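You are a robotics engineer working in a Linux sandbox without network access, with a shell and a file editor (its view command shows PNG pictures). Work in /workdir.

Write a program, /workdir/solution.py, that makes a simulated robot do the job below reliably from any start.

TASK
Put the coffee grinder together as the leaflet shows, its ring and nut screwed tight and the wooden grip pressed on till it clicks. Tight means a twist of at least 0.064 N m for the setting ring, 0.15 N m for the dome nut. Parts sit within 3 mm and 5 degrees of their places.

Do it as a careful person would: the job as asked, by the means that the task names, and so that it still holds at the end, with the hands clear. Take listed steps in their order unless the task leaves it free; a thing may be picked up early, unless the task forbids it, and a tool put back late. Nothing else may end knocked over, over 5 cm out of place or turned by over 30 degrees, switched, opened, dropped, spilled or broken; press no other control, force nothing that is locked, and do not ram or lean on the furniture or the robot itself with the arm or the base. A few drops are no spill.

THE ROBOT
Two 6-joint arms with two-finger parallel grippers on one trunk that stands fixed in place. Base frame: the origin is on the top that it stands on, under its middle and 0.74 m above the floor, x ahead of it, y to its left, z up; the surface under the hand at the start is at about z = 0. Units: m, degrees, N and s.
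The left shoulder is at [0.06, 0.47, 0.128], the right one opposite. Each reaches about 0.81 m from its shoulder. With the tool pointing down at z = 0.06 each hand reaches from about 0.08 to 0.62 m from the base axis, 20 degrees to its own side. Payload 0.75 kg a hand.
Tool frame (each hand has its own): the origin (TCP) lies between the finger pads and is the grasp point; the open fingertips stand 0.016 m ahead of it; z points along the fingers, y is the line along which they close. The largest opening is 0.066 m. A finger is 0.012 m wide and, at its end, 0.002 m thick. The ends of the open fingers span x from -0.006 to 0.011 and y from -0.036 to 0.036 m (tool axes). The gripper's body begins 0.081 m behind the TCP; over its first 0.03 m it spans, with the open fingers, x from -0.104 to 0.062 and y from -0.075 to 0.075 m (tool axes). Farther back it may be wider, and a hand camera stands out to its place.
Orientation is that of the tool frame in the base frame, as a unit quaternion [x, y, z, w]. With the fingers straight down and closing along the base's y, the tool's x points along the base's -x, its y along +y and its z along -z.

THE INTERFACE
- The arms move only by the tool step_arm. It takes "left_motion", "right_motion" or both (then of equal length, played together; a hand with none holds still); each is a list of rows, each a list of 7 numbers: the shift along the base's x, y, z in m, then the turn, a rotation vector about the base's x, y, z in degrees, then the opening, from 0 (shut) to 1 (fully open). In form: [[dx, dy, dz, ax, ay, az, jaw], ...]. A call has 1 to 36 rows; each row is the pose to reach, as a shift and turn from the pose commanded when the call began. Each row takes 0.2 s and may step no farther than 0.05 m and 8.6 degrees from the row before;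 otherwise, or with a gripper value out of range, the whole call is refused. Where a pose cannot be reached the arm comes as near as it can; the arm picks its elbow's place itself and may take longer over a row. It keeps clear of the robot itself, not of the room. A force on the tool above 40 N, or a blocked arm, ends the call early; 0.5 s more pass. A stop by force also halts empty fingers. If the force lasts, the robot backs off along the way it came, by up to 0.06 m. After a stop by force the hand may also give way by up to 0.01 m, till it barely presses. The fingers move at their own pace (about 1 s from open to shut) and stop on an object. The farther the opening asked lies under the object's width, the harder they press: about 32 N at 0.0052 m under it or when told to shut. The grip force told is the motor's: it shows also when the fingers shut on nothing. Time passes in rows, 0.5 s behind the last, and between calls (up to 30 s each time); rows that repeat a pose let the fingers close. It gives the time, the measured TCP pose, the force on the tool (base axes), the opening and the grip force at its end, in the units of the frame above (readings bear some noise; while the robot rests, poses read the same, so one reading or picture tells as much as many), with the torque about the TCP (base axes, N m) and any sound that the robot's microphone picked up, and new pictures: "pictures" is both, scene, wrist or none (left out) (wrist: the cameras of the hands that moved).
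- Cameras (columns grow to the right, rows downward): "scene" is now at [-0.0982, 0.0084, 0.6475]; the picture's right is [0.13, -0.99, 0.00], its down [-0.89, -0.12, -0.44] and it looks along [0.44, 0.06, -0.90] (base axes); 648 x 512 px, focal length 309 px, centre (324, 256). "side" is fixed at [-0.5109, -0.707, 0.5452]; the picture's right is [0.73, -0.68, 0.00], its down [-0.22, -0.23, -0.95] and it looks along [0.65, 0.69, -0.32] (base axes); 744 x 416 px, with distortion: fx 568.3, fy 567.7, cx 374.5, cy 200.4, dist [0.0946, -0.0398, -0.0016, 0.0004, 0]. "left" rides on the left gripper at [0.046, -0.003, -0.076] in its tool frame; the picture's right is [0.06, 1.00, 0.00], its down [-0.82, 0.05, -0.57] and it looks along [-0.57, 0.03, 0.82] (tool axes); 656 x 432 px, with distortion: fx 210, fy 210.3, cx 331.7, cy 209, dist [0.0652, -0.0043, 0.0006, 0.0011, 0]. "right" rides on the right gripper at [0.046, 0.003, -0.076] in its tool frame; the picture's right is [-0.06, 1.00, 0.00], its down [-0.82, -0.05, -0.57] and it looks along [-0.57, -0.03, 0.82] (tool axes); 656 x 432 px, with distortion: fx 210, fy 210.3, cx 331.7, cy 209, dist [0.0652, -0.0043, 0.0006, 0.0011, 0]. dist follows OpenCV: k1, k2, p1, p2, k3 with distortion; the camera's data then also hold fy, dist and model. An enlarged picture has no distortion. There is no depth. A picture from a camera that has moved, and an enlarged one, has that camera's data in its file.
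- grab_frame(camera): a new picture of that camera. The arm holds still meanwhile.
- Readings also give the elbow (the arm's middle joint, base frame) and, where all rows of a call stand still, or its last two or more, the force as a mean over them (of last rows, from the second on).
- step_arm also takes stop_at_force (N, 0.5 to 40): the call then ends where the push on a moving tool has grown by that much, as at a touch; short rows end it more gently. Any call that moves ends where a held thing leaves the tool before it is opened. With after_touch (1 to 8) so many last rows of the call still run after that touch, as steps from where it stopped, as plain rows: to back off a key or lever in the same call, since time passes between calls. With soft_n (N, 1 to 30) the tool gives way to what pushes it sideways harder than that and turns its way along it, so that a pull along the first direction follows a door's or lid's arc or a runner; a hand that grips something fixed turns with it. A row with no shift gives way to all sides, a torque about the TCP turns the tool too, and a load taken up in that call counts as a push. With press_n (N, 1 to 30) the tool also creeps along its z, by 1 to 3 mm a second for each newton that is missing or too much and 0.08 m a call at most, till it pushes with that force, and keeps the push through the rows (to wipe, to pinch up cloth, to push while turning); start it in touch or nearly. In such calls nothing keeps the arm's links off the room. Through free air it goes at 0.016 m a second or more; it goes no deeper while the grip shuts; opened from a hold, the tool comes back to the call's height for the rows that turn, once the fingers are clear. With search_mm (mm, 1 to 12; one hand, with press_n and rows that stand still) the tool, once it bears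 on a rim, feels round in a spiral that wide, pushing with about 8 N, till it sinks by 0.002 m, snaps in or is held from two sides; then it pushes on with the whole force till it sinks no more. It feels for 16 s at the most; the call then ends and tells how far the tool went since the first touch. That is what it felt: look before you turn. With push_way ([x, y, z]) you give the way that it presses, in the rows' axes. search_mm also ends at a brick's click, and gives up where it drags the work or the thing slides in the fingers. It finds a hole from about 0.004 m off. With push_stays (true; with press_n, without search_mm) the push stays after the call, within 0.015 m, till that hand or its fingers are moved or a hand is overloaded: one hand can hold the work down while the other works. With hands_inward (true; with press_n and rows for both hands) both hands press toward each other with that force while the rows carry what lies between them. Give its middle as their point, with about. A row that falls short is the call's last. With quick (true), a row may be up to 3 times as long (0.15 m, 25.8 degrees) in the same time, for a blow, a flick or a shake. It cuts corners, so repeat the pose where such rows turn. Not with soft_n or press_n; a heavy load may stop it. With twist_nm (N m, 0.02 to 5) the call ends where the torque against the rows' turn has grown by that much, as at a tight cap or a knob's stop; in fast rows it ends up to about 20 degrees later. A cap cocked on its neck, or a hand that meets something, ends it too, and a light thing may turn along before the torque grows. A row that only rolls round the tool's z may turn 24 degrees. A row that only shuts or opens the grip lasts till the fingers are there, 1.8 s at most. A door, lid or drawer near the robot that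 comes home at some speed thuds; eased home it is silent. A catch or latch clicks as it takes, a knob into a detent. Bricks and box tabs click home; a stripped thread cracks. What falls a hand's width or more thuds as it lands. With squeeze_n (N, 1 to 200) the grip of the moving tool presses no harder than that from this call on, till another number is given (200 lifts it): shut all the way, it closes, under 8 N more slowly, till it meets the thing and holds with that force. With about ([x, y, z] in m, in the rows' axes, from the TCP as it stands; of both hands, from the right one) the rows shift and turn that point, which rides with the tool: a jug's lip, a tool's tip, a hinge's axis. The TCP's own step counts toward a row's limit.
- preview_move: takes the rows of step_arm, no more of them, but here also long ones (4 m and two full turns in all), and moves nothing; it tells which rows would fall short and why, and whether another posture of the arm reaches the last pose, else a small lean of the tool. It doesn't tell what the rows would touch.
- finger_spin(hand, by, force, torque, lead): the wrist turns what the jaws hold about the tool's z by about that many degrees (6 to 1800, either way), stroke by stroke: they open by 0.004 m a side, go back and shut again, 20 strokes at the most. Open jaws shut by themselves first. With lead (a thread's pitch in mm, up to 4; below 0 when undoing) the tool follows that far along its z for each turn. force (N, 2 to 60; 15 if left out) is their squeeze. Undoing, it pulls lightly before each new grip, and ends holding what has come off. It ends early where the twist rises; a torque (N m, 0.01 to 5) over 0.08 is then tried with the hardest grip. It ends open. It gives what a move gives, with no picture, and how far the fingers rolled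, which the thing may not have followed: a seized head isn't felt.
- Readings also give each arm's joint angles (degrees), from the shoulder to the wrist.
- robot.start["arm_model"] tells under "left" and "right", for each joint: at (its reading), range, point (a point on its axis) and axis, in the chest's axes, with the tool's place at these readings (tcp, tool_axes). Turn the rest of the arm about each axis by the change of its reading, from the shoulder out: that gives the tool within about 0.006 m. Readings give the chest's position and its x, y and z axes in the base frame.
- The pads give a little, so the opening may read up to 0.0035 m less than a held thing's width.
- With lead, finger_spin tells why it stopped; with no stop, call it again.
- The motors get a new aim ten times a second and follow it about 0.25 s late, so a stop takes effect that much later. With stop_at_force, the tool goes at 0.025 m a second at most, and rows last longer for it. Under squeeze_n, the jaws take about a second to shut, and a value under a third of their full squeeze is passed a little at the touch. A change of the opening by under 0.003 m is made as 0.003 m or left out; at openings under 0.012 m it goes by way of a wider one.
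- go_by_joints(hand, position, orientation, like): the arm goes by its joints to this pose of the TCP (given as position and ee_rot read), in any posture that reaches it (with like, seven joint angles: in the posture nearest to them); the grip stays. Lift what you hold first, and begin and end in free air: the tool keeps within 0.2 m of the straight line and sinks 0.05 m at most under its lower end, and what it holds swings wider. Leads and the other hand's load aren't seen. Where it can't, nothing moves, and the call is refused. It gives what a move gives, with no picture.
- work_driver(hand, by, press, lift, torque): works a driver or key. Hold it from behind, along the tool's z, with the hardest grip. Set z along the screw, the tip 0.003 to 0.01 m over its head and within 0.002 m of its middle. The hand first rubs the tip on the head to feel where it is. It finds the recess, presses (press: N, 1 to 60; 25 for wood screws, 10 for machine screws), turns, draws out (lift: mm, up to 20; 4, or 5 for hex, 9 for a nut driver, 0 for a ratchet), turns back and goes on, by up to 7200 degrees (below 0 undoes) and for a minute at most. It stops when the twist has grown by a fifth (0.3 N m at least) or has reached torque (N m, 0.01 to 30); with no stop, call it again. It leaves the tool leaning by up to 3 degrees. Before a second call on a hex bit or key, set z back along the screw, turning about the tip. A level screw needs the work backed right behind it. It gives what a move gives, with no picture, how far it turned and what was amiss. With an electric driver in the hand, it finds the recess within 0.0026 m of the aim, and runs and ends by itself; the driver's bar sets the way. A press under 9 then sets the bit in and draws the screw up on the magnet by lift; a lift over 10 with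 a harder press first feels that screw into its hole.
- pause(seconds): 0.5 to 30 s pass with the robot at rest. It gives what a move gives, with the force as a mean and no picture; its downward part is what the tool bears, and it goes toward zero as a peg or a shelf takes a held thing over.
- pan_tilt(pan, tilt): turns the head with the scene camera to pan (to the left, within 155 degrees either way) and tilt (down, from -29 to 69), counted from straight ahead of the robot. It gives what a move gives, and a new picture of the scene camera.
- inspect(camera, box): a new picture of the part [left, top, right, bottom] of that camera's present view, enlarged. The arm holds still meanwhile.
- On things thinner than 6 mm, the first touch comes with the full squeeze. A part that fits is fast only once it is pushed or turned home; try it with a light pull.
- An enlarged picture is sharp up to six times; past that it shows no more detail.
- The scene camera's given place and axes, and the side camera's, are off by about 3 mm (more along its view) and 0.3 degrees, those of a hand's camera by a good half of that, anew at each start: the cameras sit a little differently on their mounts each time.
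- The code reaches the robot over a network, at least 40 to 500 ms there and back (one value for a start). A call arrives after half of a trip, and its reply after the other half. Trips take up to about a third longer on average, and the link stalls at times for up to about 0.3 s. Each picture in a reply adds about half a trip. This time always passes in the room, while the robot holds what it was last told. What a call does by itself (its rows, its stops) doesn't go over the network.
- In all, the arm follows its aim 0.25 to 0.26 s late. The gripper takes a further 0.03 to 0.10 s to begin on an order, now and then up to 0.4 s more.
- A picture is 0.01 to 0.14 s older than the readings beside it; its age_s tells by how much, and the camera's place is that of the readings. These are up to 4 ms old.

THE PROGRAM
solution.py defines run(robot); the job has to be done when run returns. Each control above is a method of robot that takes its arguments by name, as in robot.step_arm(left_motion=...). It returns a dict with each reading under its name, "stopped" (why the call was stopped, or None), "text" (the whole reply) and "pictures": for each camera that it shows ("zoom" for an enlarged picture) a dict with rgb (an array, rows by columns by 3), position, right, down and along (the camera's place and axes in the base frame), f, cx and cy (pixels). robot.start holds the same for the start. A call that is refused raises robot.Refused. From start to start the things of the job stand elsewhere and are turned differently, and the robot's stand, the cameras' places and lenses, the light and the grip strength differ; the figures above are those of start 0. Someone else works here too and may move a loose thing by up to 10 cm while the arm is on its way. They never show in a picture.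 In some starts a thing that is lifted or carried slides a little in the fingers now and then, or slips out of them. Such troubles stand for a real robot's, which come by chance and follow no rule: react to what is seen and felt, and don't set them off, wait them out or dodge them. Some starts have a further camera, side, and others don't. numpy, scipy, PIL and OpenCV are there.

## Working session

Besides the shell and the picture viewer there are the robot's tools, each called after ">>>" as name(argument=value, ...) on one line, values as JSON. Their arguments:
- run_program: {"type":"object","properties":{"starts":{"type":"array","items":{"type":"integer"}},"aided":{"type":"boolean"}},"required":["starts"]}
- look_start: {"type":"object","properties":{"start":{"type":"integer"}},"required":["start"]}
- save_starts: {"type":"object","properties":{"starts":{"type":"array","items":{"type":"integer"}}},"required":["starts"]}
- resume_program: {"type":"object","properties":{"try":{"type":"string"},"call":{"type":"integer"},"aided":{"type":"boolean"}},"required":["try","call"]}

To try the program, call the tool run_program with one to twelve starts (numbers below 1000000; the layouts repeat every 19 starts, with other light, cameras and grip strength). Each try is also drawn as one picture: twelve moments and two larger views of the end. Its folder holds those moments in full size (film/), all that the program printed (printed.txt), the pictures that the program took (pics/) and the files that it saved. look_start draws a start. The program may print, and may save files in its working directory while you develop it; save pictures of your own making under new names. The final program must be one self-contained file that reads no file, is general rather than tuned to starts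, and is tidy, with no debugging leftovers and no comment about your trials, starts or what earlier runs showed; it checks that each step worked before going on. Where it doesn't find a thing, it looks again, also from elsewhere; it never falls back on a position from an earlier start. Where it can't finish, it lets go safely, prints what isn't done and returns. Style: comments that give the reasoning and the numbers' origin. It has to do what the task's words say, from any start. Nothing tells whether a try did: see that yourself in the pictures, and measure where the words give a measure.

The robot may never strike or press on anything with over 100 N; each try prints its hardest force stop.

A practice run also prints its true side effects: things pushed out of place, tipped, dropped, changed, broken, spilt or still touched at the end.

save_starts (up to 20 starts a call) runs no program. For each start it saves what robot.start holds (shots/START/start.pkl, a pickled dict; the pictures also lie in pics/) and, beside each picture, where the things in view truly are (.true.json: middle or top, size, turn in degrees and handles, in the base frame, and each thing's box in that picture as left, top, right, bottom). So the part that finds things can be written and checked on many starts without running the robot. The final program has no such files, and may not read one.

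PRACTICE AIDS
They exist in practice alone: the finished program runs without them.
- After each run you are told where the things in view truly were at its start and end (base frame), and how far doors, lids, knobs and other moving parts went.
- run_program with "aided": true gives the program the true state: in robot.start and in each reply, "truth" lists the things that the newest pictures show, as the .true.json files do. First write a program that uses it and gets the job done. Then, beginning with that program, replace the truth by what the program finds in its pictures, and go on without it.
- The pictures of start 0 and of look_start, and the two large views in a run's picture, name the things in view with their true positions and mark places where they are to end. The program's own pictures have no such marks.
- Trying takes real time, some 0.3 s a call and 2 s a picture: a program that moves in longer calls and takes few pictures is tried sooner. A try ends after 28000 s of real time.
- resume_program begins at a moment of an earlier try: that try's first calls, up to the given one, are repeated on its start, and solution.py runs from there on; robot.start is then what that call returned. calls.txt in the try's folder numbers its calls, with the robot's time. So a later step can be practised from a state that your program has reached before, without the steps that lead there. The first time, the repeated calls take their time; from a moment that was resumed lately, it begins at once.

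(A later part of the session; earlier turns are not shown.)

>>> run_program(starts=[190,191,192,193,194,195,196,197,198,199,200,201])

```text
start 190: the program ran to its end; ended at 1318 s after 698 calls; force stops 0; side effects: none; picture: runs/038_start190/film.png
truly, at the start (base frame, m): grinder body middle [0.351, 0.108, 0.049], turned -63.0 degrees; grounds drawer middle [0.215, 0.287, 0.02], turned 30.0 degrees; ring burr middle [0.082, 0.331, 0.012], turned -63.0 degrees; burr shaft middle [0.332, -0.161, 0.075], turned -104.0 degrees; spring middle [0.458, -0.105, 0.012], turned 55.0 degrees; copper hopper middle [0.408, 0.33, 0.03], turned -23.0 degrees; star washer middle [0.287, -0.093, 0.02], turned -104.0 degrees; spacer middle [0.526, 0.054, 0.007], turned -111.0 degrees; crank middle [0.15, -0.034, 0.013], turned -118.0 degrees; setting ring middle [0.411, 0.229, 0.007], turned 106.0 degrees; dome nut middle [0.22, 0.182, 0.01], turned 87.0 degrees; wooden grip middle [0.179, 0.1, 0.018], turned 140.0 degrees; parts board middle [0.26, -0.118, 0.015], turned -104.0 degrees; grinder leaflet middle [0.593, 0.327, 0.133], turned -88.0 degrees; blue pane middle [0.25, -0.407, 0.046], turned -90.0 degrees; leaf pane middle [0.335, -0.407, 0.046], turned -90.0 degrees
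truly, at the end (base frame, m): grinder body middle [0.32, 0.066, 0.049], turned 173.0 degrees; grounds drawer middle [0.323, 0.084, 0.032], turned 173.0 degrees; ring burr middle [0.321, 0.066, 0.087], turned 173.0 degrees; burr shaft middle [0.32, 0.066, 0.121], turned 165.0 degrees; spring middle [0.32, 0.066, 0.11], turned -31.0 degrees; copper hopper middle [0.32, 0.066, 0.119], turned -7.0 degrees; star washer middle [0.32, 0.066, 0.154], turned 174.0 degrees; spacer middle [0.32, 0.066, 0.163], turned -88.0 degrees; crank middle [0.278, 0.071, 0.182], turned 173.0 degrees; setting ring middle [0.32, 0.066, 0.146], turned 112.0 degrees; dome nut middle [0.32, 0.066, 0.187], turned -52.0 degrees; wooden grip middle [0.235, 0.077, 0.196], turned 102.0 degrees; tulip pane middle [0.25, -0.493, 0.046], turned -90.0 degrees; amber pane middle [0.335, -0.493, 0.046], turned -90.0 degrees; blue pane middle [0.42, -0.493, 0.046], turned -90.0 degrees; blue pane middle [0.25, -0.407, 0.046], turned -90.0 degrees
truly, parts that move: hall door handle turns from 0 (shut) to 40 (open) degrees: -0 at the start, -0 to -0 on the way, -0 at the end
Trouble: the wooden grip is not where it was.
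The grinder is put together.

start 191: the program ran to its end; ended at 1454 s after 747 calls; force stops 0; side effects: none; picture: runs/038_start191/film.png
truly, at the start (base frame, m): grinder body middle [0.327, 0.189, 0.049], turned 117.0 degrees; grounds drawer middle [0.121, 0.075, 0.02], turned -103.0 degrees; ring burr middle [0.229, 0.522, 0.012], turned -5.0 degrees; burr shaft middle [0.422, -0.164, 0.075], turned -88.0 degrees; spring middle [0.492, -0.149, 0.012], turned 31.0 degrees; copper hopper middle [0.409, 0.399, 0.03], turned -21.0 degrees; star washer middle [0.36, -0.112, 0.02], turned -88.0 degrees; spacer middle [0.465, 0.231, 0.007], turned -154.0 degrees; crank middle [0.305, -0.219, 0.013], turned 11.0 degrees; setting ring middle [0.182, -0.012, 0.007], turned 6.0 degrees; dome nut middle [0.464, 0.005, 0.01], turned -117.0 degrees; wooden grip middle [0.432, 0.07, 0.018], turned 54.0 degrees; parts board middle [0.341, -0.142, 0.015], turned -88.0 degrees; grinder leaflet middle [0.605, 0.337, 0.133], turned -88.0 degrees; leaf pane middle [0.335, -0.407, 0.046], turned -90.0 degrees; amber pane middle [0.42, -0.407, 0.046], turned -90.0 degrees
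truly, at the end (base frame, m): grinder body middle [0.286, 0.069, 0.049], turned 136.0 degrees; grounds drawer middle [0.299, 0.082, 0.032], turned 136.0 degrees; ring burr middle [0.286, 0.069, 0.087], turned -43.0 degrees; burr shaft middle [0.286, 0.069, 0.121], turned 130.0 degrees; spring middle [0.286, 0.069, 0.11], turned -63.0 degrees; copper hopper middle [0.286, 0.069, 0.119], turned -44.0 degrees; star washer middle [0.286, 0.069, 0.154], turned -88.0 degrees; spacer middle [0.286, 0.069, 0.163], turned 9.0 degrees; crank middle [0.255, 0.098, 0.182], turned 137.0 degrees; setting ring middle [0.286, 0.069, 0.146], turned -4.0 degrees; dome nut middle [0.285, 0.069, 0.187], turned 2.0 degrees; wooden grip middle [0.224, 0.128, 0.196], turned -33.0 degrees; tulip pane middle [0.25, -0.493, 0.046], turned -90.0 degrees; amber pane middle [0.335, -0.493, 0.046], turned -90.0 degrees; blue pane middle [0.42, -0.493, 0.046], turned -90.0 degrees; blue pane middle [0.25, -0.407, 0.046], turned -90.0 degrees
Trouble: the crank is not seen on the shaft.
The grinder is put together.

start 192: the program ran to its end; ended at 770 s after 450 calls; force stops 0; side effects: none; picture: runs/038_start192/film.png
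truly, at the start (base frame, m): grinder body middle [0.285, 0.039, 0.049], turned -51.0 degrees; grounds drawer middle [0.173, 0.339, 0.02], turned 84.0 degrees; ring burr middle [0.135, 0.228, 0.012], turned -114.0 degrees; burr shaft middle [0.34, -0.168, 0.075], turned -92.0 degrees; spring middle [0.117, -0.134, 0.012], turned 17.0 degrees; copper hopper middle [0.317, 0.341, 0.03], turned -46.0 degrees; star washer middle [0.283, -0.111, 0.02], turned -92.0 degrees; spacer middle [0.402, 0.051, 0.007], turned -140.0 degrees; crank middle [0.464, -0.191, 0.013], turned 113.0 degrees; setting ring middle [0.055, -0.103, 0.007], turned -17.0 degrees; dome nut middle [0.352, -0.26, 0.01], turned 24.0 degrees; wooden grip middle [0.134, -0.015, 0.018], turned 153.0 degrees; amber pane middle [0.37, -0.457, 0.046], turned -90.0 degrees; blue pane middle [0.37, -0.543, 0.046], turned -90.0 degrees; window leaflet middle [0.559, -0.49, 0.133], turned -90.0 degrees; leaf pane middle [0.285, -0.457, 0.046], turned -90.0 degrees
truly, at the end (base frame, m): grinder body middle [0.283, 0.053, 0.049], turned -155.0 degrees; grounds drawer middle [0.276, 0.07, 0.032], turned -155.0 degrees; ring burr middle [0.135, 0.228, 0.012], turned -114.0 degrees; burr shaft middle [0.34, -0.168, 0.075], turned -92.0 degrees; spring middle [0.117, -0.134, 0.012], turned 17.0 degrees; copper hopper middle [0.317, 0.341, 0.03], turned -46.0 degrees; star washer middle [0.283, -0.111, 0.02], turned -92.0 degrees; spacer middle [0.402, 0.051, 0.007], turned -140.0 degrees; crank middle [0.464, -0.191, 0.013], turned 113.0 degrees; setting ring middle [0.055, -0.103, 0.007], turned -17.0 degrees; dome nut middle [0.352, -0.26, 0.01], turned 24.0 degrees; wooden grip middle [0.134, -0.015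, 0.018], turned 153.0 degrees; tulip pane middle [0.2, -0.543, 0.046], turned -90.0 degrees; amber pane middle [0.285, -0.543, 0.046], turned -90.0 degrees; blue pane middle [0.37, -0.543, 0.046], turned -90.0 degrees; blue pane middle [0.2, -0.457, 0.046], turned -90.0 degrees
truly, parts that move: hall door handle turns from 0 (shut) to 40 (open) degrees: -0 at the start, -0 to -0 on the way, -0 at the end
Trouble: the drawer is not shut.
Trouble: neither hand can stand the spring up.
Trouble: neither hand can stand the spring up.
Trouble: neither hand can stand the spring up.
Trouble: neither hand can stand the spring up.
Not done: drawer in, ring burr in, shaft in, spring on, hopper on, setting ring on, setting ring tight, washer on, spacer on, crank on, dome nut on, dome nut tight, wooden grip on, wooden grip pressed, last check

start 193: the program ran to its end; ended at 1681 s after 842 calls; force stops 0; side effects: none; picture: runs/038_start193/film.png
truly, at the start (base frame, m): grinder body middle [0.216, 0.126, 0.049], turned -86.0 degrees; grounds drawer middle [0.154, 0.274, 0.02], turned -70.0 degrees; ring burr middle [0.019, 0.301, 0.012], turned -138.0 degrees; burr shaft middle [0.243, -0.251, 0.075], turned -96.0 degrees; spring middle [0.358, -0.155, 0.012], turned 144.0 degrees; copper hopper middle [0.353, 0.216, 0.03], turned 6.0 degrees; star washer middle [0.189, -0.19, 0.02], turned -96.0 degrees; spacer middle [0.08, 0.033, 0.007], turned -161.0 degrees; crank middle [0.461, -0.201, 0.013], turned 4.0 degrees; setting ring middle [0.341, 0.044, 0.007], turned 52.0 degrees; dome nut middle [0.129, 0.003, 0.01], turned -83.0 degrees; wooden grip middle [0.254, -0.027, 0.018], turned 82.0 degrees; parts board middle [0.166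, -0.217, 0.015], turned -96.0 degrees; grinder leaflet middle [0.559, 0.29, 0.133], turned -90.0 degrees; amber pane middle [0.37, -0.457, 0.046], turned -90.0 degrees; leaf pane middle [0.285, -0.457, 0.046], turned -90.0 degrees
truly, at the end (base frame, m): grinder body middle [0.219, 0.11, 0.049], turned -168.0 degrees; grounds drawer middle [0.216, 0.128, 0.032], turned -168.0 degrees; ring burr middle [0.219, 0.11, 0.087], turned -167.0 degrees; burr shaft middle [0.219, 0.11, 0.121], turned -174.0 degrees; spring middle [0.219, 0.11, 0.11], turned 87.0 degrees; copper hopper middle [0.219, 0.11, 0.119], turned -168.0 degrees; star washer middle [0.22, 0.11, 0.154], turned 102.0 degrees; spacer middle [0.22, 0.11, 0.163], turned 150.0 degrees; crank middle [0.178, 0.101, 0.182], turned -168.0 degrees; setting ring middle [0.219, 0.11, 0.146], turned 48.0 degrees; dome nut middle [0.219, 0.11, 0.187], turned 102.0 degrees; wooden grip middle [0.136, 0.092, 0.196], turned -39.0 degrees; tulip pane middle [0.2, -0.543, 0.046], turned -90.0 degrees; amber pane middle [0.285, -0.543, 0.046], turned -90.0 degrees; blue pane middle [0.37, -0.543, 0.046], turned -90.0 degrees; blue pane middle [0.2, -0.457, 0.046], turned -90.0 degrees
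truly, parts that move: hall door handle turns from 0 (shut) to 40 (open) degrees: -0 at the start, -0 to -0 on the way, -0 at the end
Trouble: the grounds drawer is not where it was.
Trouble: the left hand cannot go straight there.
Trouble: the star washer has slipped out of the fingers.
Trouble: the right hand cannot go straight there.
The grinder is put together.

start 194: the program ran to its end; ended at 1645 s after 836 calls; force stops 0; side effects: none; picture: runs/038_start194/film.png
truly, at the start (base frame, m): grinder body middle [0.366, 0.14, 0.049], turned -82.0 degrees; grounds drawer middle [0.238, 0.354, 0.02], turned 108.0 degrees; ring burr middle [0.234, 0.466, 0.012], turned 167.0 degrees; burr shaft middle [0.366, -0.239, 0.075], turned -115.0 degrees; spring middle [0.414, 0.034, 0.012], turned 124.0 degrees; copper hopper middle [0.415, 0.359, 0.03], turned -146.0 degrees; star washer middle [0.335, -0.164, 0.02], turned -115.0 degrees; spacer middle [0.221, 0.071, 0.007], turned 37.0 degrees; crank middle [0.214, 0.006, 0.013], turned -169.0 degrees; setting ring middle [0.191, 0.172, 0.007], turned 123.0 degrees; dome nut middle [0.474, 0.056, 0.01], turned -1.0 degrees; wooden grip middle [0.476, -0.05, 0.018], turned 4.0 degrees; parts board middle [0.304, -0.182, 0.015], turned -115.0 degrees; leaf pane middle [0.335, -0.407, 0.046], turned -90.0 degrees; blue pane middle [0.25, -0.407, 0.046], turned -90.0 degrees; amber pane middle [0.42, -0.407, 0.046], turned -90.0 degrees
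truly, at the end (base frame, m): grinder body middle [0.278, 0.047, 0.049], turned 177.0 degrees; grounds drawer middle [0.279, 0.065, 0.032], turned 177.0 degrees; ring burr middle [0.278, 0.047, 0.087], turned 177.0 degrees; burr shaft middle [0.278, 0.046, 0.121], turned 168.0 degrees; spring middle [0.277, 0.047, 0.11], turned -24.0 degrees; copper hopper middle [0.278, 0.046, 0.119], turned 177.0 degrees; star washer middle [0.278, 0.046, 0.154], turned -93.0 degrees; spacer middle [0.278, 0.046, 0.163], turned 138.0 degrees; crank middle [0.236, 0.05, 0.182], turned 174.0 degrees; setting ring middle [0.278, 0.046, 0.146], turned 154.0 degrees; dome nut middle [0.277, 0.046, 0.187], turned 84.0 degrees; wooden grip middle [0.193, 0.054, 0.196], turned -103.0 degrees; tulip pane middle [0.25, -0.493, 0.046], turned -90.0 degrees; amber pane middle [0.335, -0.493, 0.046], turned -90.0 degrees; blue pane middle [0.42, -0.493, 0.046], turned -90.0 degrees; blue pane middle [0.25, -0.407, 0.046], turned -90.0 degrees
truly, parts that move: hall door handle turns from 0 (shut) to 40 (open) degrees: -0 at the start, -0 to -0 on the way, -0 at the end
Trouble: the burr shaft has slid in the fingers.
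Trouble: the copper hopper is not where it was.
The grinder is put together.

start 195: the program ran to its end; ended at 1296 s after 704 calls; force stops 0; side effects: none; picture: runs/038_start195/film.png
truly, at the start (base frame, m): grinder body middle [0.315, 0.027, 0.049], turned -7.0 degrees; grounds drawer middle [0.255, 0.175, 0.02], turned -109.0 degrees; ring burr middle [0.202, 0.527, 0.012], turned 38.0 degrees; burr shaft middle [0.359, -0.153, 0.075], turned -84.0 degrees; spring middle [0.175, -0.125, 0.02], turned -174.0 degrees; copper hopper middle [0.326, 0.373, 0.03], turned -89.0 degrees; star washer middle [0.293, -0.105, 0.02], turned -84.0 degrees; spacer middle [0.127, -0.091, 0.007], turned -171.0 degrees; crank middle [0.452, -0.084, 0.013], turned 146.0 degrees; setting ring middle [0.481, 0.003, 0.007], turned 91.0 degrees; dome nut middle [0.148, 0.205, 0.01], turned -3.0 degrees; wooden grip middle [0.063, 0.095, 0.018], turned -81.0 degrees; parts board middle [0.277, -0.137, 0.015], turned -84.0 degrees; leaf pane middle [0.285, -0.407, 0.046], turned -90.0 degrees; amber pane middle [0.37, -0.407, 0.046], turned -90.0 degrees; blue pane middle [0.2, -0.407, 0.046], turned -90.0 degrees
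truly, at the end (base frame, m): grinder body middle [0.227, 0.032, 0.049], turned 156.0 degrees; grounds drawer middle [0.235, 0.048, 0.032], turned 156.0 degrees; ring burr middle [0.227, 0.032, 0.087], turned -25.0 degrees; burr shaft middle [0.227, 0.032, 0.121], turned 151.0 degrees; spring middle [0.227, 0.031, 0.11], turned 37.0 degrees; copper hopper middle [0.227, 0.031, 0.119], turned -24.0 degrees; star washer middle [0.227, 0.031, 0.154], turned -69.0 degrees; spacer middle [0.227, 0.031, 0.163], turned 105.0 degrees; crank middle [0.187, 0.047, 0.182], turned 158.0 degrees; setting ring middle [0.227, 0.031, 0.146], turned 142.0 degrees; dome nut middle [0.226, 0.031, 0.187], turned -112.0 degrees; wooden grip middle [0.147, 0.063, 0.196], turned -123.0 degrees; tulip pane middle [0.2, -0.493, 0.046], turned -90.0 degrees; amber pane middle [0.285, -0.493, 0.046], turned -90.0 degrees; blue pane middle [0.37, -0.493, 0.046], turned -90.0 degrees; blue pane middle [0.2, -0.407, 0.046], turned -90.0 degrees
truly, parts that move: hall door handle turns from 0 (shut) to 40 (open) degrees: -0 at the start, -0 to -0 on the way, -0 at the end
Trouble: the dome nut is not where it was.
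The grinder is put together.

start 196: the program ran to its end; ended at 1227 s after 680 calls; force stops 0; side effects: none; picture: runs/038_start196/film.png
truly, at the start (base frame, m): grinder body middle [0.267, 0.018, 0.049], turned -100.0 degrees; grounds drawer middle [0.285, 0.328, 0.02], turned 107.0 degrees; ring burr middle [0.429, 0.253, 0.012], turned -69.0 degrees; burr shaft middle [0.415, -0.275, 0.075], turned -90.0 degrees; spring middle [0.196, -0.172, 0.012], turned 51.0 degrees; copper hopper middle [0.318, 0.171, 0.03], turned 76.0 degrees; star washer middle [0.355, -0.22, 0.02], turned -90.0 degrees; spacer middle [0.394, -0.061, 0.007], turned 173.0 degrees; crank middle [0.308, -0.352, 0.013], turned 14.0 degrees; setting ring middle [0.179, 0.26, 0.007], turned 90.0 degrees; dome nut middle [0.348, -0.089, 0.01], turned 86.0 degrees; wooden grip middle [0.13, -0.159, 0.018], turned 75.0 degrees; parts board middle [0.335, -0.25, 0.015], turned -90.0 degrees; grinder leaflet middle [0.598, 0.2, 0.133], turned -86.0 degrees; blue pane middle [0.25, -0.507, 0.046], turned -90.0 degrees; leaf pane middle [0.335, -0.507, 0.046], turned -90.0 degrees
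truly, at the end (base frame, m): grinder body middle [0.24, 0.032, 0.049], turned -163.0 degrees; grounds drawer middle [0.235, 0.05, 0.032], turned -163.0 degrees; ring burr middle [0.24, 0.032, 0.087], turned 17.0 degrees; burr shaft middle [0.24, 0.032, 0.121], turned -170.0 degrees; spring middle [0.24, 0.031, 0.11], turned -73.0 degrees; copper hopper middle [0.241, 0.032, 0.119], turned -163.0 degrees; star washer middle [0.241, 0.032, 0.154], turned -27.0 degrees; spacer middle [0.241, 0.032, 0.163], turned -158.0 degrees; crank middle [0.2, 0.019, 0.182], turned -162.0 degrees; setting ring middle [0.241, 0.032, 0.146], turned 76.0 degrees; dome nut middle [0.24, 0.032, 0.187], turned -117.0 degrees; wooden grip middle [0.159, 0.006, 0.196], turned -116.0 degrees; tulip pane middle [0.25, -0.593, 0.046], turned -90.0 degrees; amber pane middle [0.335, -0.593, 0.046], turned -90.0 degrees; blue pane middle [0.25, -0.507, 0.046], turned -90.0 degrees; leaf pane middle [0.335, -0.507, 0.046], turned -90.0 degrees
truly, parts that move: hall door handle turns from 0 (shut) to 40 (open) degrees: -0 at the start, -0 to -0 on the way, -0 at the end; hall door turns from 0 (shut) to 100 (open) degrees: 69 at the start, 69 to 69 on the way, 69 at the end
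The grinder is put together.

start 197: the program ran to its end; ended at 1246 s after 711 calls; force stops 0; side effects: none; picture: runs/038_start197/film.png
truly, at the start (base frame, m): grinder body middle [0.264, 0.134, 0.049], turned -19.0 degrees; grounds drawer middle [0.191, 0.281, 0.02], turned -105.0 degrees; ring burr middle [0.223, 0.455, 0.012], turned -177.0 degrees; burr shaft middle [0.496, -0.16, 0.075], turned -127.0 degrees; spring middle [0.283, 0.017, 0.012], turned 116.0 degrees; copper hopper middle [0.422, 0.289, 0.03], turned -32.0 degrees; star washer middle [0.481, -0.08, 0.02], turned -127.0 degrees; spacer middle [0.384, 0.068, 0.007], turned 165.0 degrees; crank middle [0.391, -0.117, 0.021], turned 66.0 degrees; setting ring middle [0.392, 0.186, 0.007], turned -143.0 degrees; dome nut middle [0.087, 0.062, 0.01], turned 144.0 degrees; wooden grip middle [0.402, -0.311, 0.018], turned -150.0 degrees; parts board middle [0.447, -0.092, 0.015], turned -127.0 degrees; leaf pane middle [0.335, -0.407, 0.046], turned -90.0 degrees; amber pane middle [0.42, -0.407, 0.046], turned -90.0 degrees; blue pane middle [0.25, -0.407, 0.046], turned -90.0 degrees
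truly, at the end (base frame, m): grinder body middle [0.213, 0.134, 0.049], turned 3.0 degrees; grounds drawer middle [0.214, 0.116, 0.032], turned 3.0 degrees; ring burr middle [0.214, 0.134, 0.087], turned -177.0 degrees; burr shaft middle [0.214, 0.134, 0.121], turned -4.0 degrees; spring middle [0.213, 0.135, 0.11], turned 157.0 degrees; copper hopper middle [0.213, 0.134, 0.119], turned -177.0 degrees; star washer middle [0.213, 0.134, 0.154], turned -132.0 degrees; spacer middle [0.214, 0.134, 0.163], turned 130.0 degrees; crank middle [0.256, 0.135, 0.182], turned 3.0 degrees; setting ring middle [0.213, 0.134, 0.146], turned -154.0 degrees; dome nut middle [0.214, 0.134, 0.187], turned 93.0 degrees; wooden grip middle [0.299, 0.137, 0.195], turned 28.0 degrees; tulip pane middle [0.25, -0.493, 0.046], turned -90.0 degrees; amber pane middle [0.335, -0.493, 0.046], turned -90.0 degrees; blue pane middle [0.42, -0.493, 0.046], turned -90.0 degrees; blue pane middle [0.25, -0.407, 0.046], turned -90.0 degrees
truly, parts that move: hall door handle turns from 0 (shut) to 40 (open) degrees: -0 at the start, -0 to -0 on the way, -0 at the end
The grinder is put together.

start 198: the program ran to its end; ended at 951 s after 487 calls; force stops 0; side effects: none; picture: runs/038_start198/film.png
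truly, at the start (base frame, m): grinder body middle [0.332, 0.085, 0.049], turned -15.0 degrees; grounds drawer middle [0.247, 0.241, 0.02], turned -38.0 degrees; ring burr middle [0.296, 0.491, 0.012], turned 13.0 degrees; burr shaft middle [0.335, -0.133, 0.075], turned -95.0 degrees; spring middle [0.414, -0.058, 0.012], turned -155.0 degrees; copper hopper middle [0.42, 0.346, 0.03], turned -3.0 degrees; star washer middle [0.28, -0.073, 0.02], turned -95.0 degrees; spacer middle [0.073, -0.101, 0.007], turned 90.0 degrees; crank middle [0.159, 0.117, 0.013], turned 20.0 degrees; setting ring middle [0.416, -0.17, 0.007], turned -145.0 degrees; dome nut middle [0.272, -0.205, 0.01], turned 149.0 degrees; wooden grip middle [0.382, 0.22, 0.018], turned -129.0 degrees; parts board middle [0.257, -0.102, 0.015], turned -95.0 degrees; leaf pane middle [0.335, -0.407, 0.046], turned -90.0 degrees; blue pane middle [0.25, -0.407, 0.046], turned -90.0 degrees; amber pane middle [0.42, -0.407, 0.046], turned -90.0 degrees
truly, at the end (base frame, m): grinder body middle [0.318, 0.053, 0.049], turned -159.0 degrees; grounds drawer middle [0.311, 0.07, 0.032], turned -159.0 degrees; ring burr middle [0.318, 0.053, 0.087], turned 22.0 degrees; burr shaft middle [0.318, 0.053, 0.121], turned -80.0 degrees; spring middle [0.317, 0.053, 0.11], turned -136.0 degrees; copper hopper middle [0.318, 0.053, 0.119], turned 20.0 degrees; star washer middle [0.318, 0.053, 0.154], turned -69.0 degrees; spacer middle [-0.025, -0.106, 0.007], turned 87.0 degrees; crank middle [0.159, 0.117, 0.013], turned 20.0 degrees; setting ring middle [0.318, 0.053, 0.146], turned -139.0 degrees; dome nut middle [0.272, -0.205, 0.01], turned 149.0 degrees; wooden grip middle [0.382, 0.22, 0.018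], turned -129.0 degrees; tulip pane middle [0.25, -0.493, 0.046], turned -90.0 degrees; amber pane middle [0.335, -0.493, 0.046], turned -90.0 degrees; blue pane middle [0.42, -0.493, 0.046], turned -90.0 degrees; blue pane middle [0.25, -0.407, 0.046], turned -90.0 degrees
truly, parts that move: hall door handle turns from 0 (shut) to 40 (open) degrees: -0 at the start, -0 to -0 on the way, -0 at the end
Trouble: the spacer is not where it was.
Trouble: neither hand can move the spacer.
Trouble: neither hand can move the spacer.
Trouble: neither hand can move the spacer.
Trouble: neither hand can move the spacer.
Not done: spacer on, crank on, dome nut on, dome nut tight, wooden grip on, wooden grip pressed, last check

start 199: the program ran to its end; ended at 1554 s after 747 calls; force stops 0; side effects: none; picture: runs/038_start199/film.png
truly, at the start (base frame, m): grinder body middle [0.319, 0.083, 0.049], turned -84.0 degrees; grounds drawer middle [0.235, 0.255, 0.02], turned 89.0 degrees; ring burr middle [0.157, 0.339, 0.012], turned 128.0 degrees; burr shaft middle [0.429, -0.164, 0.075], turned -85.0 degrees; spring middle [0.423, -0.014, 0.012], turned 125.0 degrees; copper hopper middle [0.425, 0.223, 0.03], turned -98.0 degrees; star washer middle [0.365, -0.114, 0.02], turned -85.0 degrees; spacer middle [0.376, -0.278, 0.007], turned -4.0 degrees; crank middle [0.186, -0.018, 0.013], turned -172.0 degrees; setting ring middle [0.503, 0.007, 0.007], turned 44.0 degrees; dome nut middle [0.333, -0.284, 0.01], turned -7.0 degrees; wooden grip middle [0.28, -0.026, 0.018], turned 52.0 degrees; parts board middle [0.348, -0.145, 0.015], turned -85.0 degrees; leaf pane middle [0.335, -0.407, 0.046], turned -90.0 degrees; blue pane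 middle [0.25, -0.407, 0.046], turned -90.0 degrees; amber pane middle [0.42, -0.407, 0.046], turned -90.0 degrees
truly, at the end (base frame, m): grinder body middle [0.214, 0.13, 0.049], turned -164.0 degrees; grounds drawer middle [0.209, 0.148, 0.032], turned -164.0 degrees; ring burr middle [0.213, 0.13, 0.087], turned -164.0 degrees; burr shaft middle [0.213, 0.13, 0.121], turned -172.0 degrees; spring middle [0.213, 0.13, 0.11], turned 55.0 degrees; copper hopper middle [0.214, 0.13, 0.119], turned -164.0 degrees; star washer middle [0.214, 0.13, 0.154], turned -119.0 degrees; spacer middle [0.214, 0.129, 0.163], turned 102.0 degrees; crank middle [0.173, 0.118, 0.182], turned -164.0 degrees; setting ring middle [0.214, 0.13, 0.146], turned 28.0 degrees; dome nut middle [0.213, 0.129, 0.187], turned -74.0 degrees; wooden grip middle [0.131, 0.106, 0.196], turned -66.0 degrees; tulip pane middle [0.25, -0.493, 0.046], turned -90.0 degrees; amber pane middle [0.335, -0.493, 0.046], turned -90.0 degrees; blue pane middle [0.42, -0.493, 0.046], turned -90.0 degrees; blue pane middle [0.25, -0.407, 0.046], turned -90.0 degrees
truly, parts that move: hall door handle turns from 0 (shut) to 40 (open) degrees: -0 at the start, -0 to -0 on the way, -0 at the end
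Trouble: the spring is not where it was.
Trouble: the copper hopper is not where it was.
The grinder is put together.

start 200: the program ran to its end; ended at 1443 s after 820 calls; force stops 0; side effects: none; picture: runs/038_start200/film.png
truly, at the start (base frame, m): grinder body middle [0.145, 0.236, 0.049], turned 68.0 degrees; grounds drawer middle [0.412, 0.136, 0.02], turned 128.0 degrees; ring burr middle [0.319, 0.561, 0.012], turned 0.0 degrees; burr shaft middle [0.394, -0.078, 0.075], turned -89.0 degrees; spring middle [0.373, 0.281, 0.012], turned -115.0 degrees; copper hopper middle [0.389, 0.404, 0.03], turned 145.0 degrees; star washer middle [0.333, -0.024, 0.02], turned -89.0 degrees; spacer middle [0.418, 0.035, 0.007], turned -163.0 degrees; crank middle [0.274, 0.075, 0.013], turned 118.0 degrees; setting ring middle [0.312, 0.253, 0.007], turned 175.0 degrees; dome nut middle [0.181, 0.11, 0.01], turned 19.0 degrees; wooden grip middle [0.267, -0.186, 0.018], turned -35.0 degrees; amber pane middle [0.335, -0.393, 0.046], turned -90.0 degrees; tulip pane middle [0.25, -0.393, 0.046], turned -90.0 degrees; blue pane middle [0.42, -0.393, 0.046], turned -90.0 degrees; leaf pane middle [0.335, -0.307, 0.046], turned -90.0 degrees
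truly, at the end (base frame, m): grinder body middle [0.219, 0.092, 0.049], turned 68.0 degrees; grounds drawer middle [0.236, 0.085, 0.032], turned 68.0 degrees; ring burr middle [0.219, 0.091, 0.087], turned -112.0 degrees; burr shaft middle [0.22, 0.092, 0.121], turned 61.0 degrees; spring middle [0.219, 0.092, 0.11], turned -36.0 degrees; copper hopper middle [0.22, 0.092, 0.119], turned 68.0 degrees; star washer middle [0.22, 0.092, 0.154], turned -67.0 degrees; spacer middle [0.22, 0.092, 0.163], turned 176.0 degrees; crank middle [0.236, 0.131, 0.182], turned 68.0 degrees; setting ring middle [0.22, 0.092, 0.146], turned -139.0 degrees; dome nut middle [0.22, 0.093, 0.187], turned 113.0 degrees; wooden grip middle [0.252, 0.171, 0.195], turned 171.0 degrees; tulip pane middle [0.25, -0.393, 0.046], turned -90.0 degrees; amber pane middle [0.335, -0.393, 0.046], turned -90.0 degrees; blue pane middle [0.42, -0.393, 0.046], turned -90.0 degrees
Trouble: the setting ring has slipped out of the fingers.
The grinder is put together.

start 201: the program ran to its end; ended at 1542 s after 692 calls; force stops 0; side effects: none; picture: runs/038_start201/film.png
truly, at the start (base frame, m): grinder body middle [0.292, 0.051, 0.049], turned 8.0 degrees; grounds drawer middle [0.119, 0.173, 0.02], turned -165.0 degrees; ring burr middle [0.258, 0.277, 0.012], turned -96.0 degrees; burr shaft middle [0.375, -0.218, 0.075], turned -93.0 degrees; spring middle [0.399, -0.098, 0.012], turned -177.0 degrees; copper hopper middle [0.376, 0.352, 0.03], turned -45.0 degrees; star washer middle [0.318, -0.16, 0.02], turned -93.0 degrees; spacer middle [0.27, -0.075, 0.007], turned 32.0 degrees; crank middle [0.165, 0.033, 0.013], turned 112.0 degrees; setting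 ring middle [0.325, 0.203, 0.007], turned 28.0 degrees; dome nut middle [0.264, -0.338, 0.01], turned -129.0 degrees; wooden grip middle [0.46, -0.057, 0.018], turned -180.0 degrees; parts board middle [0.296, -0.189, 0.015], turned -93.0 degrees; grinder leaflet middle [0.559, 0.29, 0.133], turned -90.0 degrees; leaf pane middle [0.285, -0.457, 0.046], turned -90.0 degrees; amber pane middle [0.37, -0.457, 0.046], turned -90.0 degrees
truly, at the end (base frame, m): grinder body middle [0.318, 0.071, 0.049], turned -137.0 degrees; grounds drawer middle [0.305, 0.084, 0.032], turned -137.0 degrees; ring burr middle [0.318, 0.071, 0.087], turned -137.0 degrees; burr shaft middle [0.318, 0.07, 0.121], turned -142.0 degrees; spring middle [0.318, 0.07, 0.11], turned 138.0 degrees; copper hopper middle [0.318, 0.07, 0.119], turned -137.0 degrees; star washer middle [0.318, 0.07, 0.154], turned -93.0 degrees; spacer middle [0.318, 0.07, 0.163], turned 109.0 degrees; crank middle [0.287, 0.04, 0.182], turned -136.0 degrees; setting ring middle [0.318, 0.07, 0.146], turned 12.0 degrees; dome nut middle [0.318, 0.07, 0.187], turned -115.0 degrees; wooden grip middle [0.257, 0.01, 0.195], turned 141.0 degrees; tulip pane middle [0.2, -0.543, 0.046], turned -90.0 degrees; amber pane middle [0.285, -0.543, 0.046], turned -90.0 degrees; blue pane middle [0.37, -0.543, 0.046], turned -90.0 degrees; blue pane middle [0.2, -0.457, 0.046], turned -90.0 degrees
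truly, parts that move: hall door handle turns from 0 (shut) to 40 (open) degrees: -0 at the start, -0 to -0 on the way, -0 at the end
Trouble: the dome nut has slipped out of the fingers.
The grinder is put together.
```

```bash
cd /workdir/dev; cat src/78_room.py
```

```text
# ---------------------------------------------------------------------------------------------
# The work place. Both hands have to reach the grinder, and the drawer needs a free run.
# ---------------------------------------------------------------------------------------------

def drawer_at(cell, out, up=0.0):
    """The drawer's pose when it stands out by so much. Shut, its front lies on the body's wall."""
    return cell.frame_of(BODY) @ pose((0, -0.0184 - out, DRAWER.seat + up))


def drawer_run(cell):
    return {'in': [drawer_at(cell, 0.047), drawer_at(cell, 0.12, -0.008), drawer_at(cell, 0.12, 0.03)]}


def slide(start, end, count):
    step = gap(start, end)
    return [nudged(start, step * share) for share in np.linspace(0, 1, count)]


def in_the_way(things, start, end, margin):
    """The things that the body would sweep between two poses, that would stand in the drawer's run,
    or that would be too near the grinder to be taken later."""
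    owners, rods = things
    sweep = []
    for frame in slide(start, end, 10):
        flat = np.abs((rods[:, :2] - frame[:2, 3]) @ frame[:2, :2]) - 0.06
        sweep.append(norm(np.maximum(flat, 0), axis=1) + np.minimum(flat.max(axis=1), 0) - rods[:, 3])
    swept = np.min(sweep, axis=0) < np.minimum(0.012, sweep[0] - MM)
    flat = (rods[:, :2] - end[:2, 3]) @ end[:2, :2]
    run = norm(np.maximum(np.abs(flat - (0, -0.12)) - (0.042, 0.062), 0), axis=1) - rods[:, 3] < margin
    near = norm(flat, axis=1) - rods[:, 3] < KEEP_OUT + margin + 0.015 * (owners == CRANK)  # the hand lies across the crank
    return (set(owners[swept]) | set(owners[run & (rods[:, 2] > 0.009)]) - {DRAWER}
            | set(owners[near]) - {DRAWER, BURR, BOARD, None})


def best_drag(cell, end, without):
    """The cost, the arm and the grasp on the body's rim for sliding it to a pose."""
    path, options = slide(cell.frame_of(BODY), end, 7), [(np.inf, None, None)]
    for arm, side, facing, lean in itertools.product(cell.arms, (1, -1), BODY.facings, rad([0, 15, -15])):
        grasp = hand_at(BODY.hold * (1, side, 1), facing, lean)
        frames = [each @ grasp for each in path]
        if all(arm.reaches(each) for each in frames) and np.abs(np.diff([arm.joints_for(each) for each in frames], axis=0)).max() < 1:
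            frames += [shifted(frames[0], UP * 0.05), shifted(frames[-1], UP * 0.04)]
            options.append((burden(cell, arm, frames, BODY.width + SPARE, (BODY, *without)) + abs(lean) * 3, arm, grasp))
    return min(options, key=lambda option: option[0])


def work_places(cell):
    """Poses for the body, each with a rough cost and the parts that would have to make way, the cheapest first."""
    start, things = cell.frame_of(BODY), footprints(cell)
    del things[BODY]
    things = np.concatenate([[thing] * len(rods) for thing, rods in things.items()]), np.concatenate(list(things.values()))
    ends = [pose((x, y, start[2, 3]), rz(yaw_of(start) + turn)) for x in np.arange(0.215, 0.36, 0.02)
            for y in np.arange(-0.11, 0.2, 0.02) for turn in rad(np.arange(-160, 181, 20))]
    options = []
    for end in [start] + ends:
        margin = 0 if end is start else 0.006  # a drag ends a little off
        near, far = sorted(norm((end[:3, 3] - arm.shoulder)[:2]) + margin for arm in cell.arms)
        if near < 0.505 and far < 0.7 and end[0, 3] > 0.195:  # the nearer hand has to stand upright over the nut
            blockers = in_the_way(things, start, end, margin)
            step = gap(start, end)
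            if not blockers & {None, BOARD, SHAFT, WASHER} and (end is start or norm(step * [1, 1, 1, 0, 0, 0.06]) > 0.015):
                cost = 1.5 * (end is not start) + norm(step[:3]) / 0.15 + abs(step[5]) / 2 + 2 * len(blockers)
                options.append((cost + max(near - 0.48, 0) / 0.03 + max(far - 0.58, 0) / 0.03, end, blockers))
    return sorted(options, key=lambda option: option[0])


def shaft_reaches(cell, margin, without):
    """Whether one hand can bring the shaft from its socket into the body, even if that comes to stand a little off."""
    places = [margin * rz(yaw)[0] + UP * up for yaw in YAWS[::3] for up in (SHAFT.seat, 0.12)]
    return best_way(cell, SHAFT, {yaw: [cell.frame_of(BODY) @ pose(place, rz(yaw)) for place in places] for yaw in SHAFT.yaws}, without)


def plan_work_place(cell):
    """The pose for the body that makes the least work. Gives it, the parts that have to make way,
    and the arm and grasp to drag the body (no arm if it may stay)."""
    start, least, best, tried = cell.frame_of(BODY), np.inf, None, 0
    too_far = {arm: norm((cell.frame_of(DRAWER)[:3, 3] - arm.shoulder)[:2]) > 0.62 for arm in cell.arms}  # it would have to change hands
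    for cost, end, blockers in work_places(cell):
        if cost + 0.7 >= least or (best and tried > 25):
            break
        with cell.supposing(BODY, end):
            run = drawer_run(cell)['in']
            cost += min(lean / 2 + burden(cell, arm, [each @ grasp for each in run], WIDEST, (DRAWER, *blockers)) + 2 * too_far[arm]
                        for (lean, _, grasp), arm in itertools.product(grasps(DRAWER), cell.arms) if lean < 2)
        drag = (0, None, None) if np.allclose(end, start) or cost >= least else best_drag(cell, end, blockers)
        if cost + drag[0] < least:
            tried += 1
            with cell.supposing(BODY, end):
                cost += drag[0] + 2 * (DRAWER not in blockers and not best_way(cell, DRAWER, drawer_run(cell), blockers))
                if cost < least and shaft_reaches(cell, 0.01 if drag[1] else 0.004, blockers):
                    least, best = cost, (end, blockers, *drag[1:])
    if not best:
        raise Trouble('there is no room for the work')
    return best


def drag_body(cell, arm, grasp, end):
    """Slides the body by its rim, since it is too heavy to lift. It may turn in the fingers, so it
    is looked at after each leg."""
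    close_on(cell, arm, BODY, grasp, grasp)
    step = gap(cell.frame_of(BODY), end)
    for frame in slide(cell.frame_of(BODY), end, int(max(norm(step[:3]) / 0.06, abs(step[5]) / rad(40))) + 2)[1:]:
        arm.line(frame @ inv(cell.belief.values[BODY]), speed=0.05, free=False)
        if not see_load(cell, arm) or norm(gap(cell.frame_of(BODY), frame) * [1, 1, 1, 0, 0, 0.06]) > 0.025:
            break
    else:
        # Friction holds it back by some millimetres, so the last aim lies as far beyond.
        lag = gap(cell.frame_of(BODY), end) * [1, 1, 0, 0, 0, 1]
        arm.line(nudged(end, lag) @ inv(cell.belief.values[BODY]), speed=0.05, free=False)
    arm.line(arm.tool(), free=False)
    let_go(cell, arm, None, BODY.height + 0.035)
    frame = cell.frame_of(BODY)
    cell.note(BODY, pose(frame[:3, 3] * [1, 1, 0], rz(yaw_of(frame))), spread([4, 4, 0.3], [0.1, 0.1, 4]))
    if not cell.look(arm, BODY, least=0.6):
        cell.lose(BODY)
        raise Trouble('the body is not where it was slid to')


def make_room(cell):
    for _ in range(12):
        end, blockers, arm, grasp = plan_work_place(cell)
        if blockers:
            part = min(blockers, key=PARTS.index)
            with cell.supposing(BODY, end):
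                goals = drawer_run(cell) if part is DRAWER else {yaw: [end @ pose(UP * up, rz(yaw)) for up in (part.seat, 0.2)] for yaw in part.yaws}
            move_aside(cell, part, goals, [end @ pose((0, -0.1, 0))] + slide(cell.frame_of(BODY), end, 6))
        elif arm:
            drag_body(cell, arm, grasp, end)
        else:
            return
    raise Trouble('the body does not come to its work place')
```

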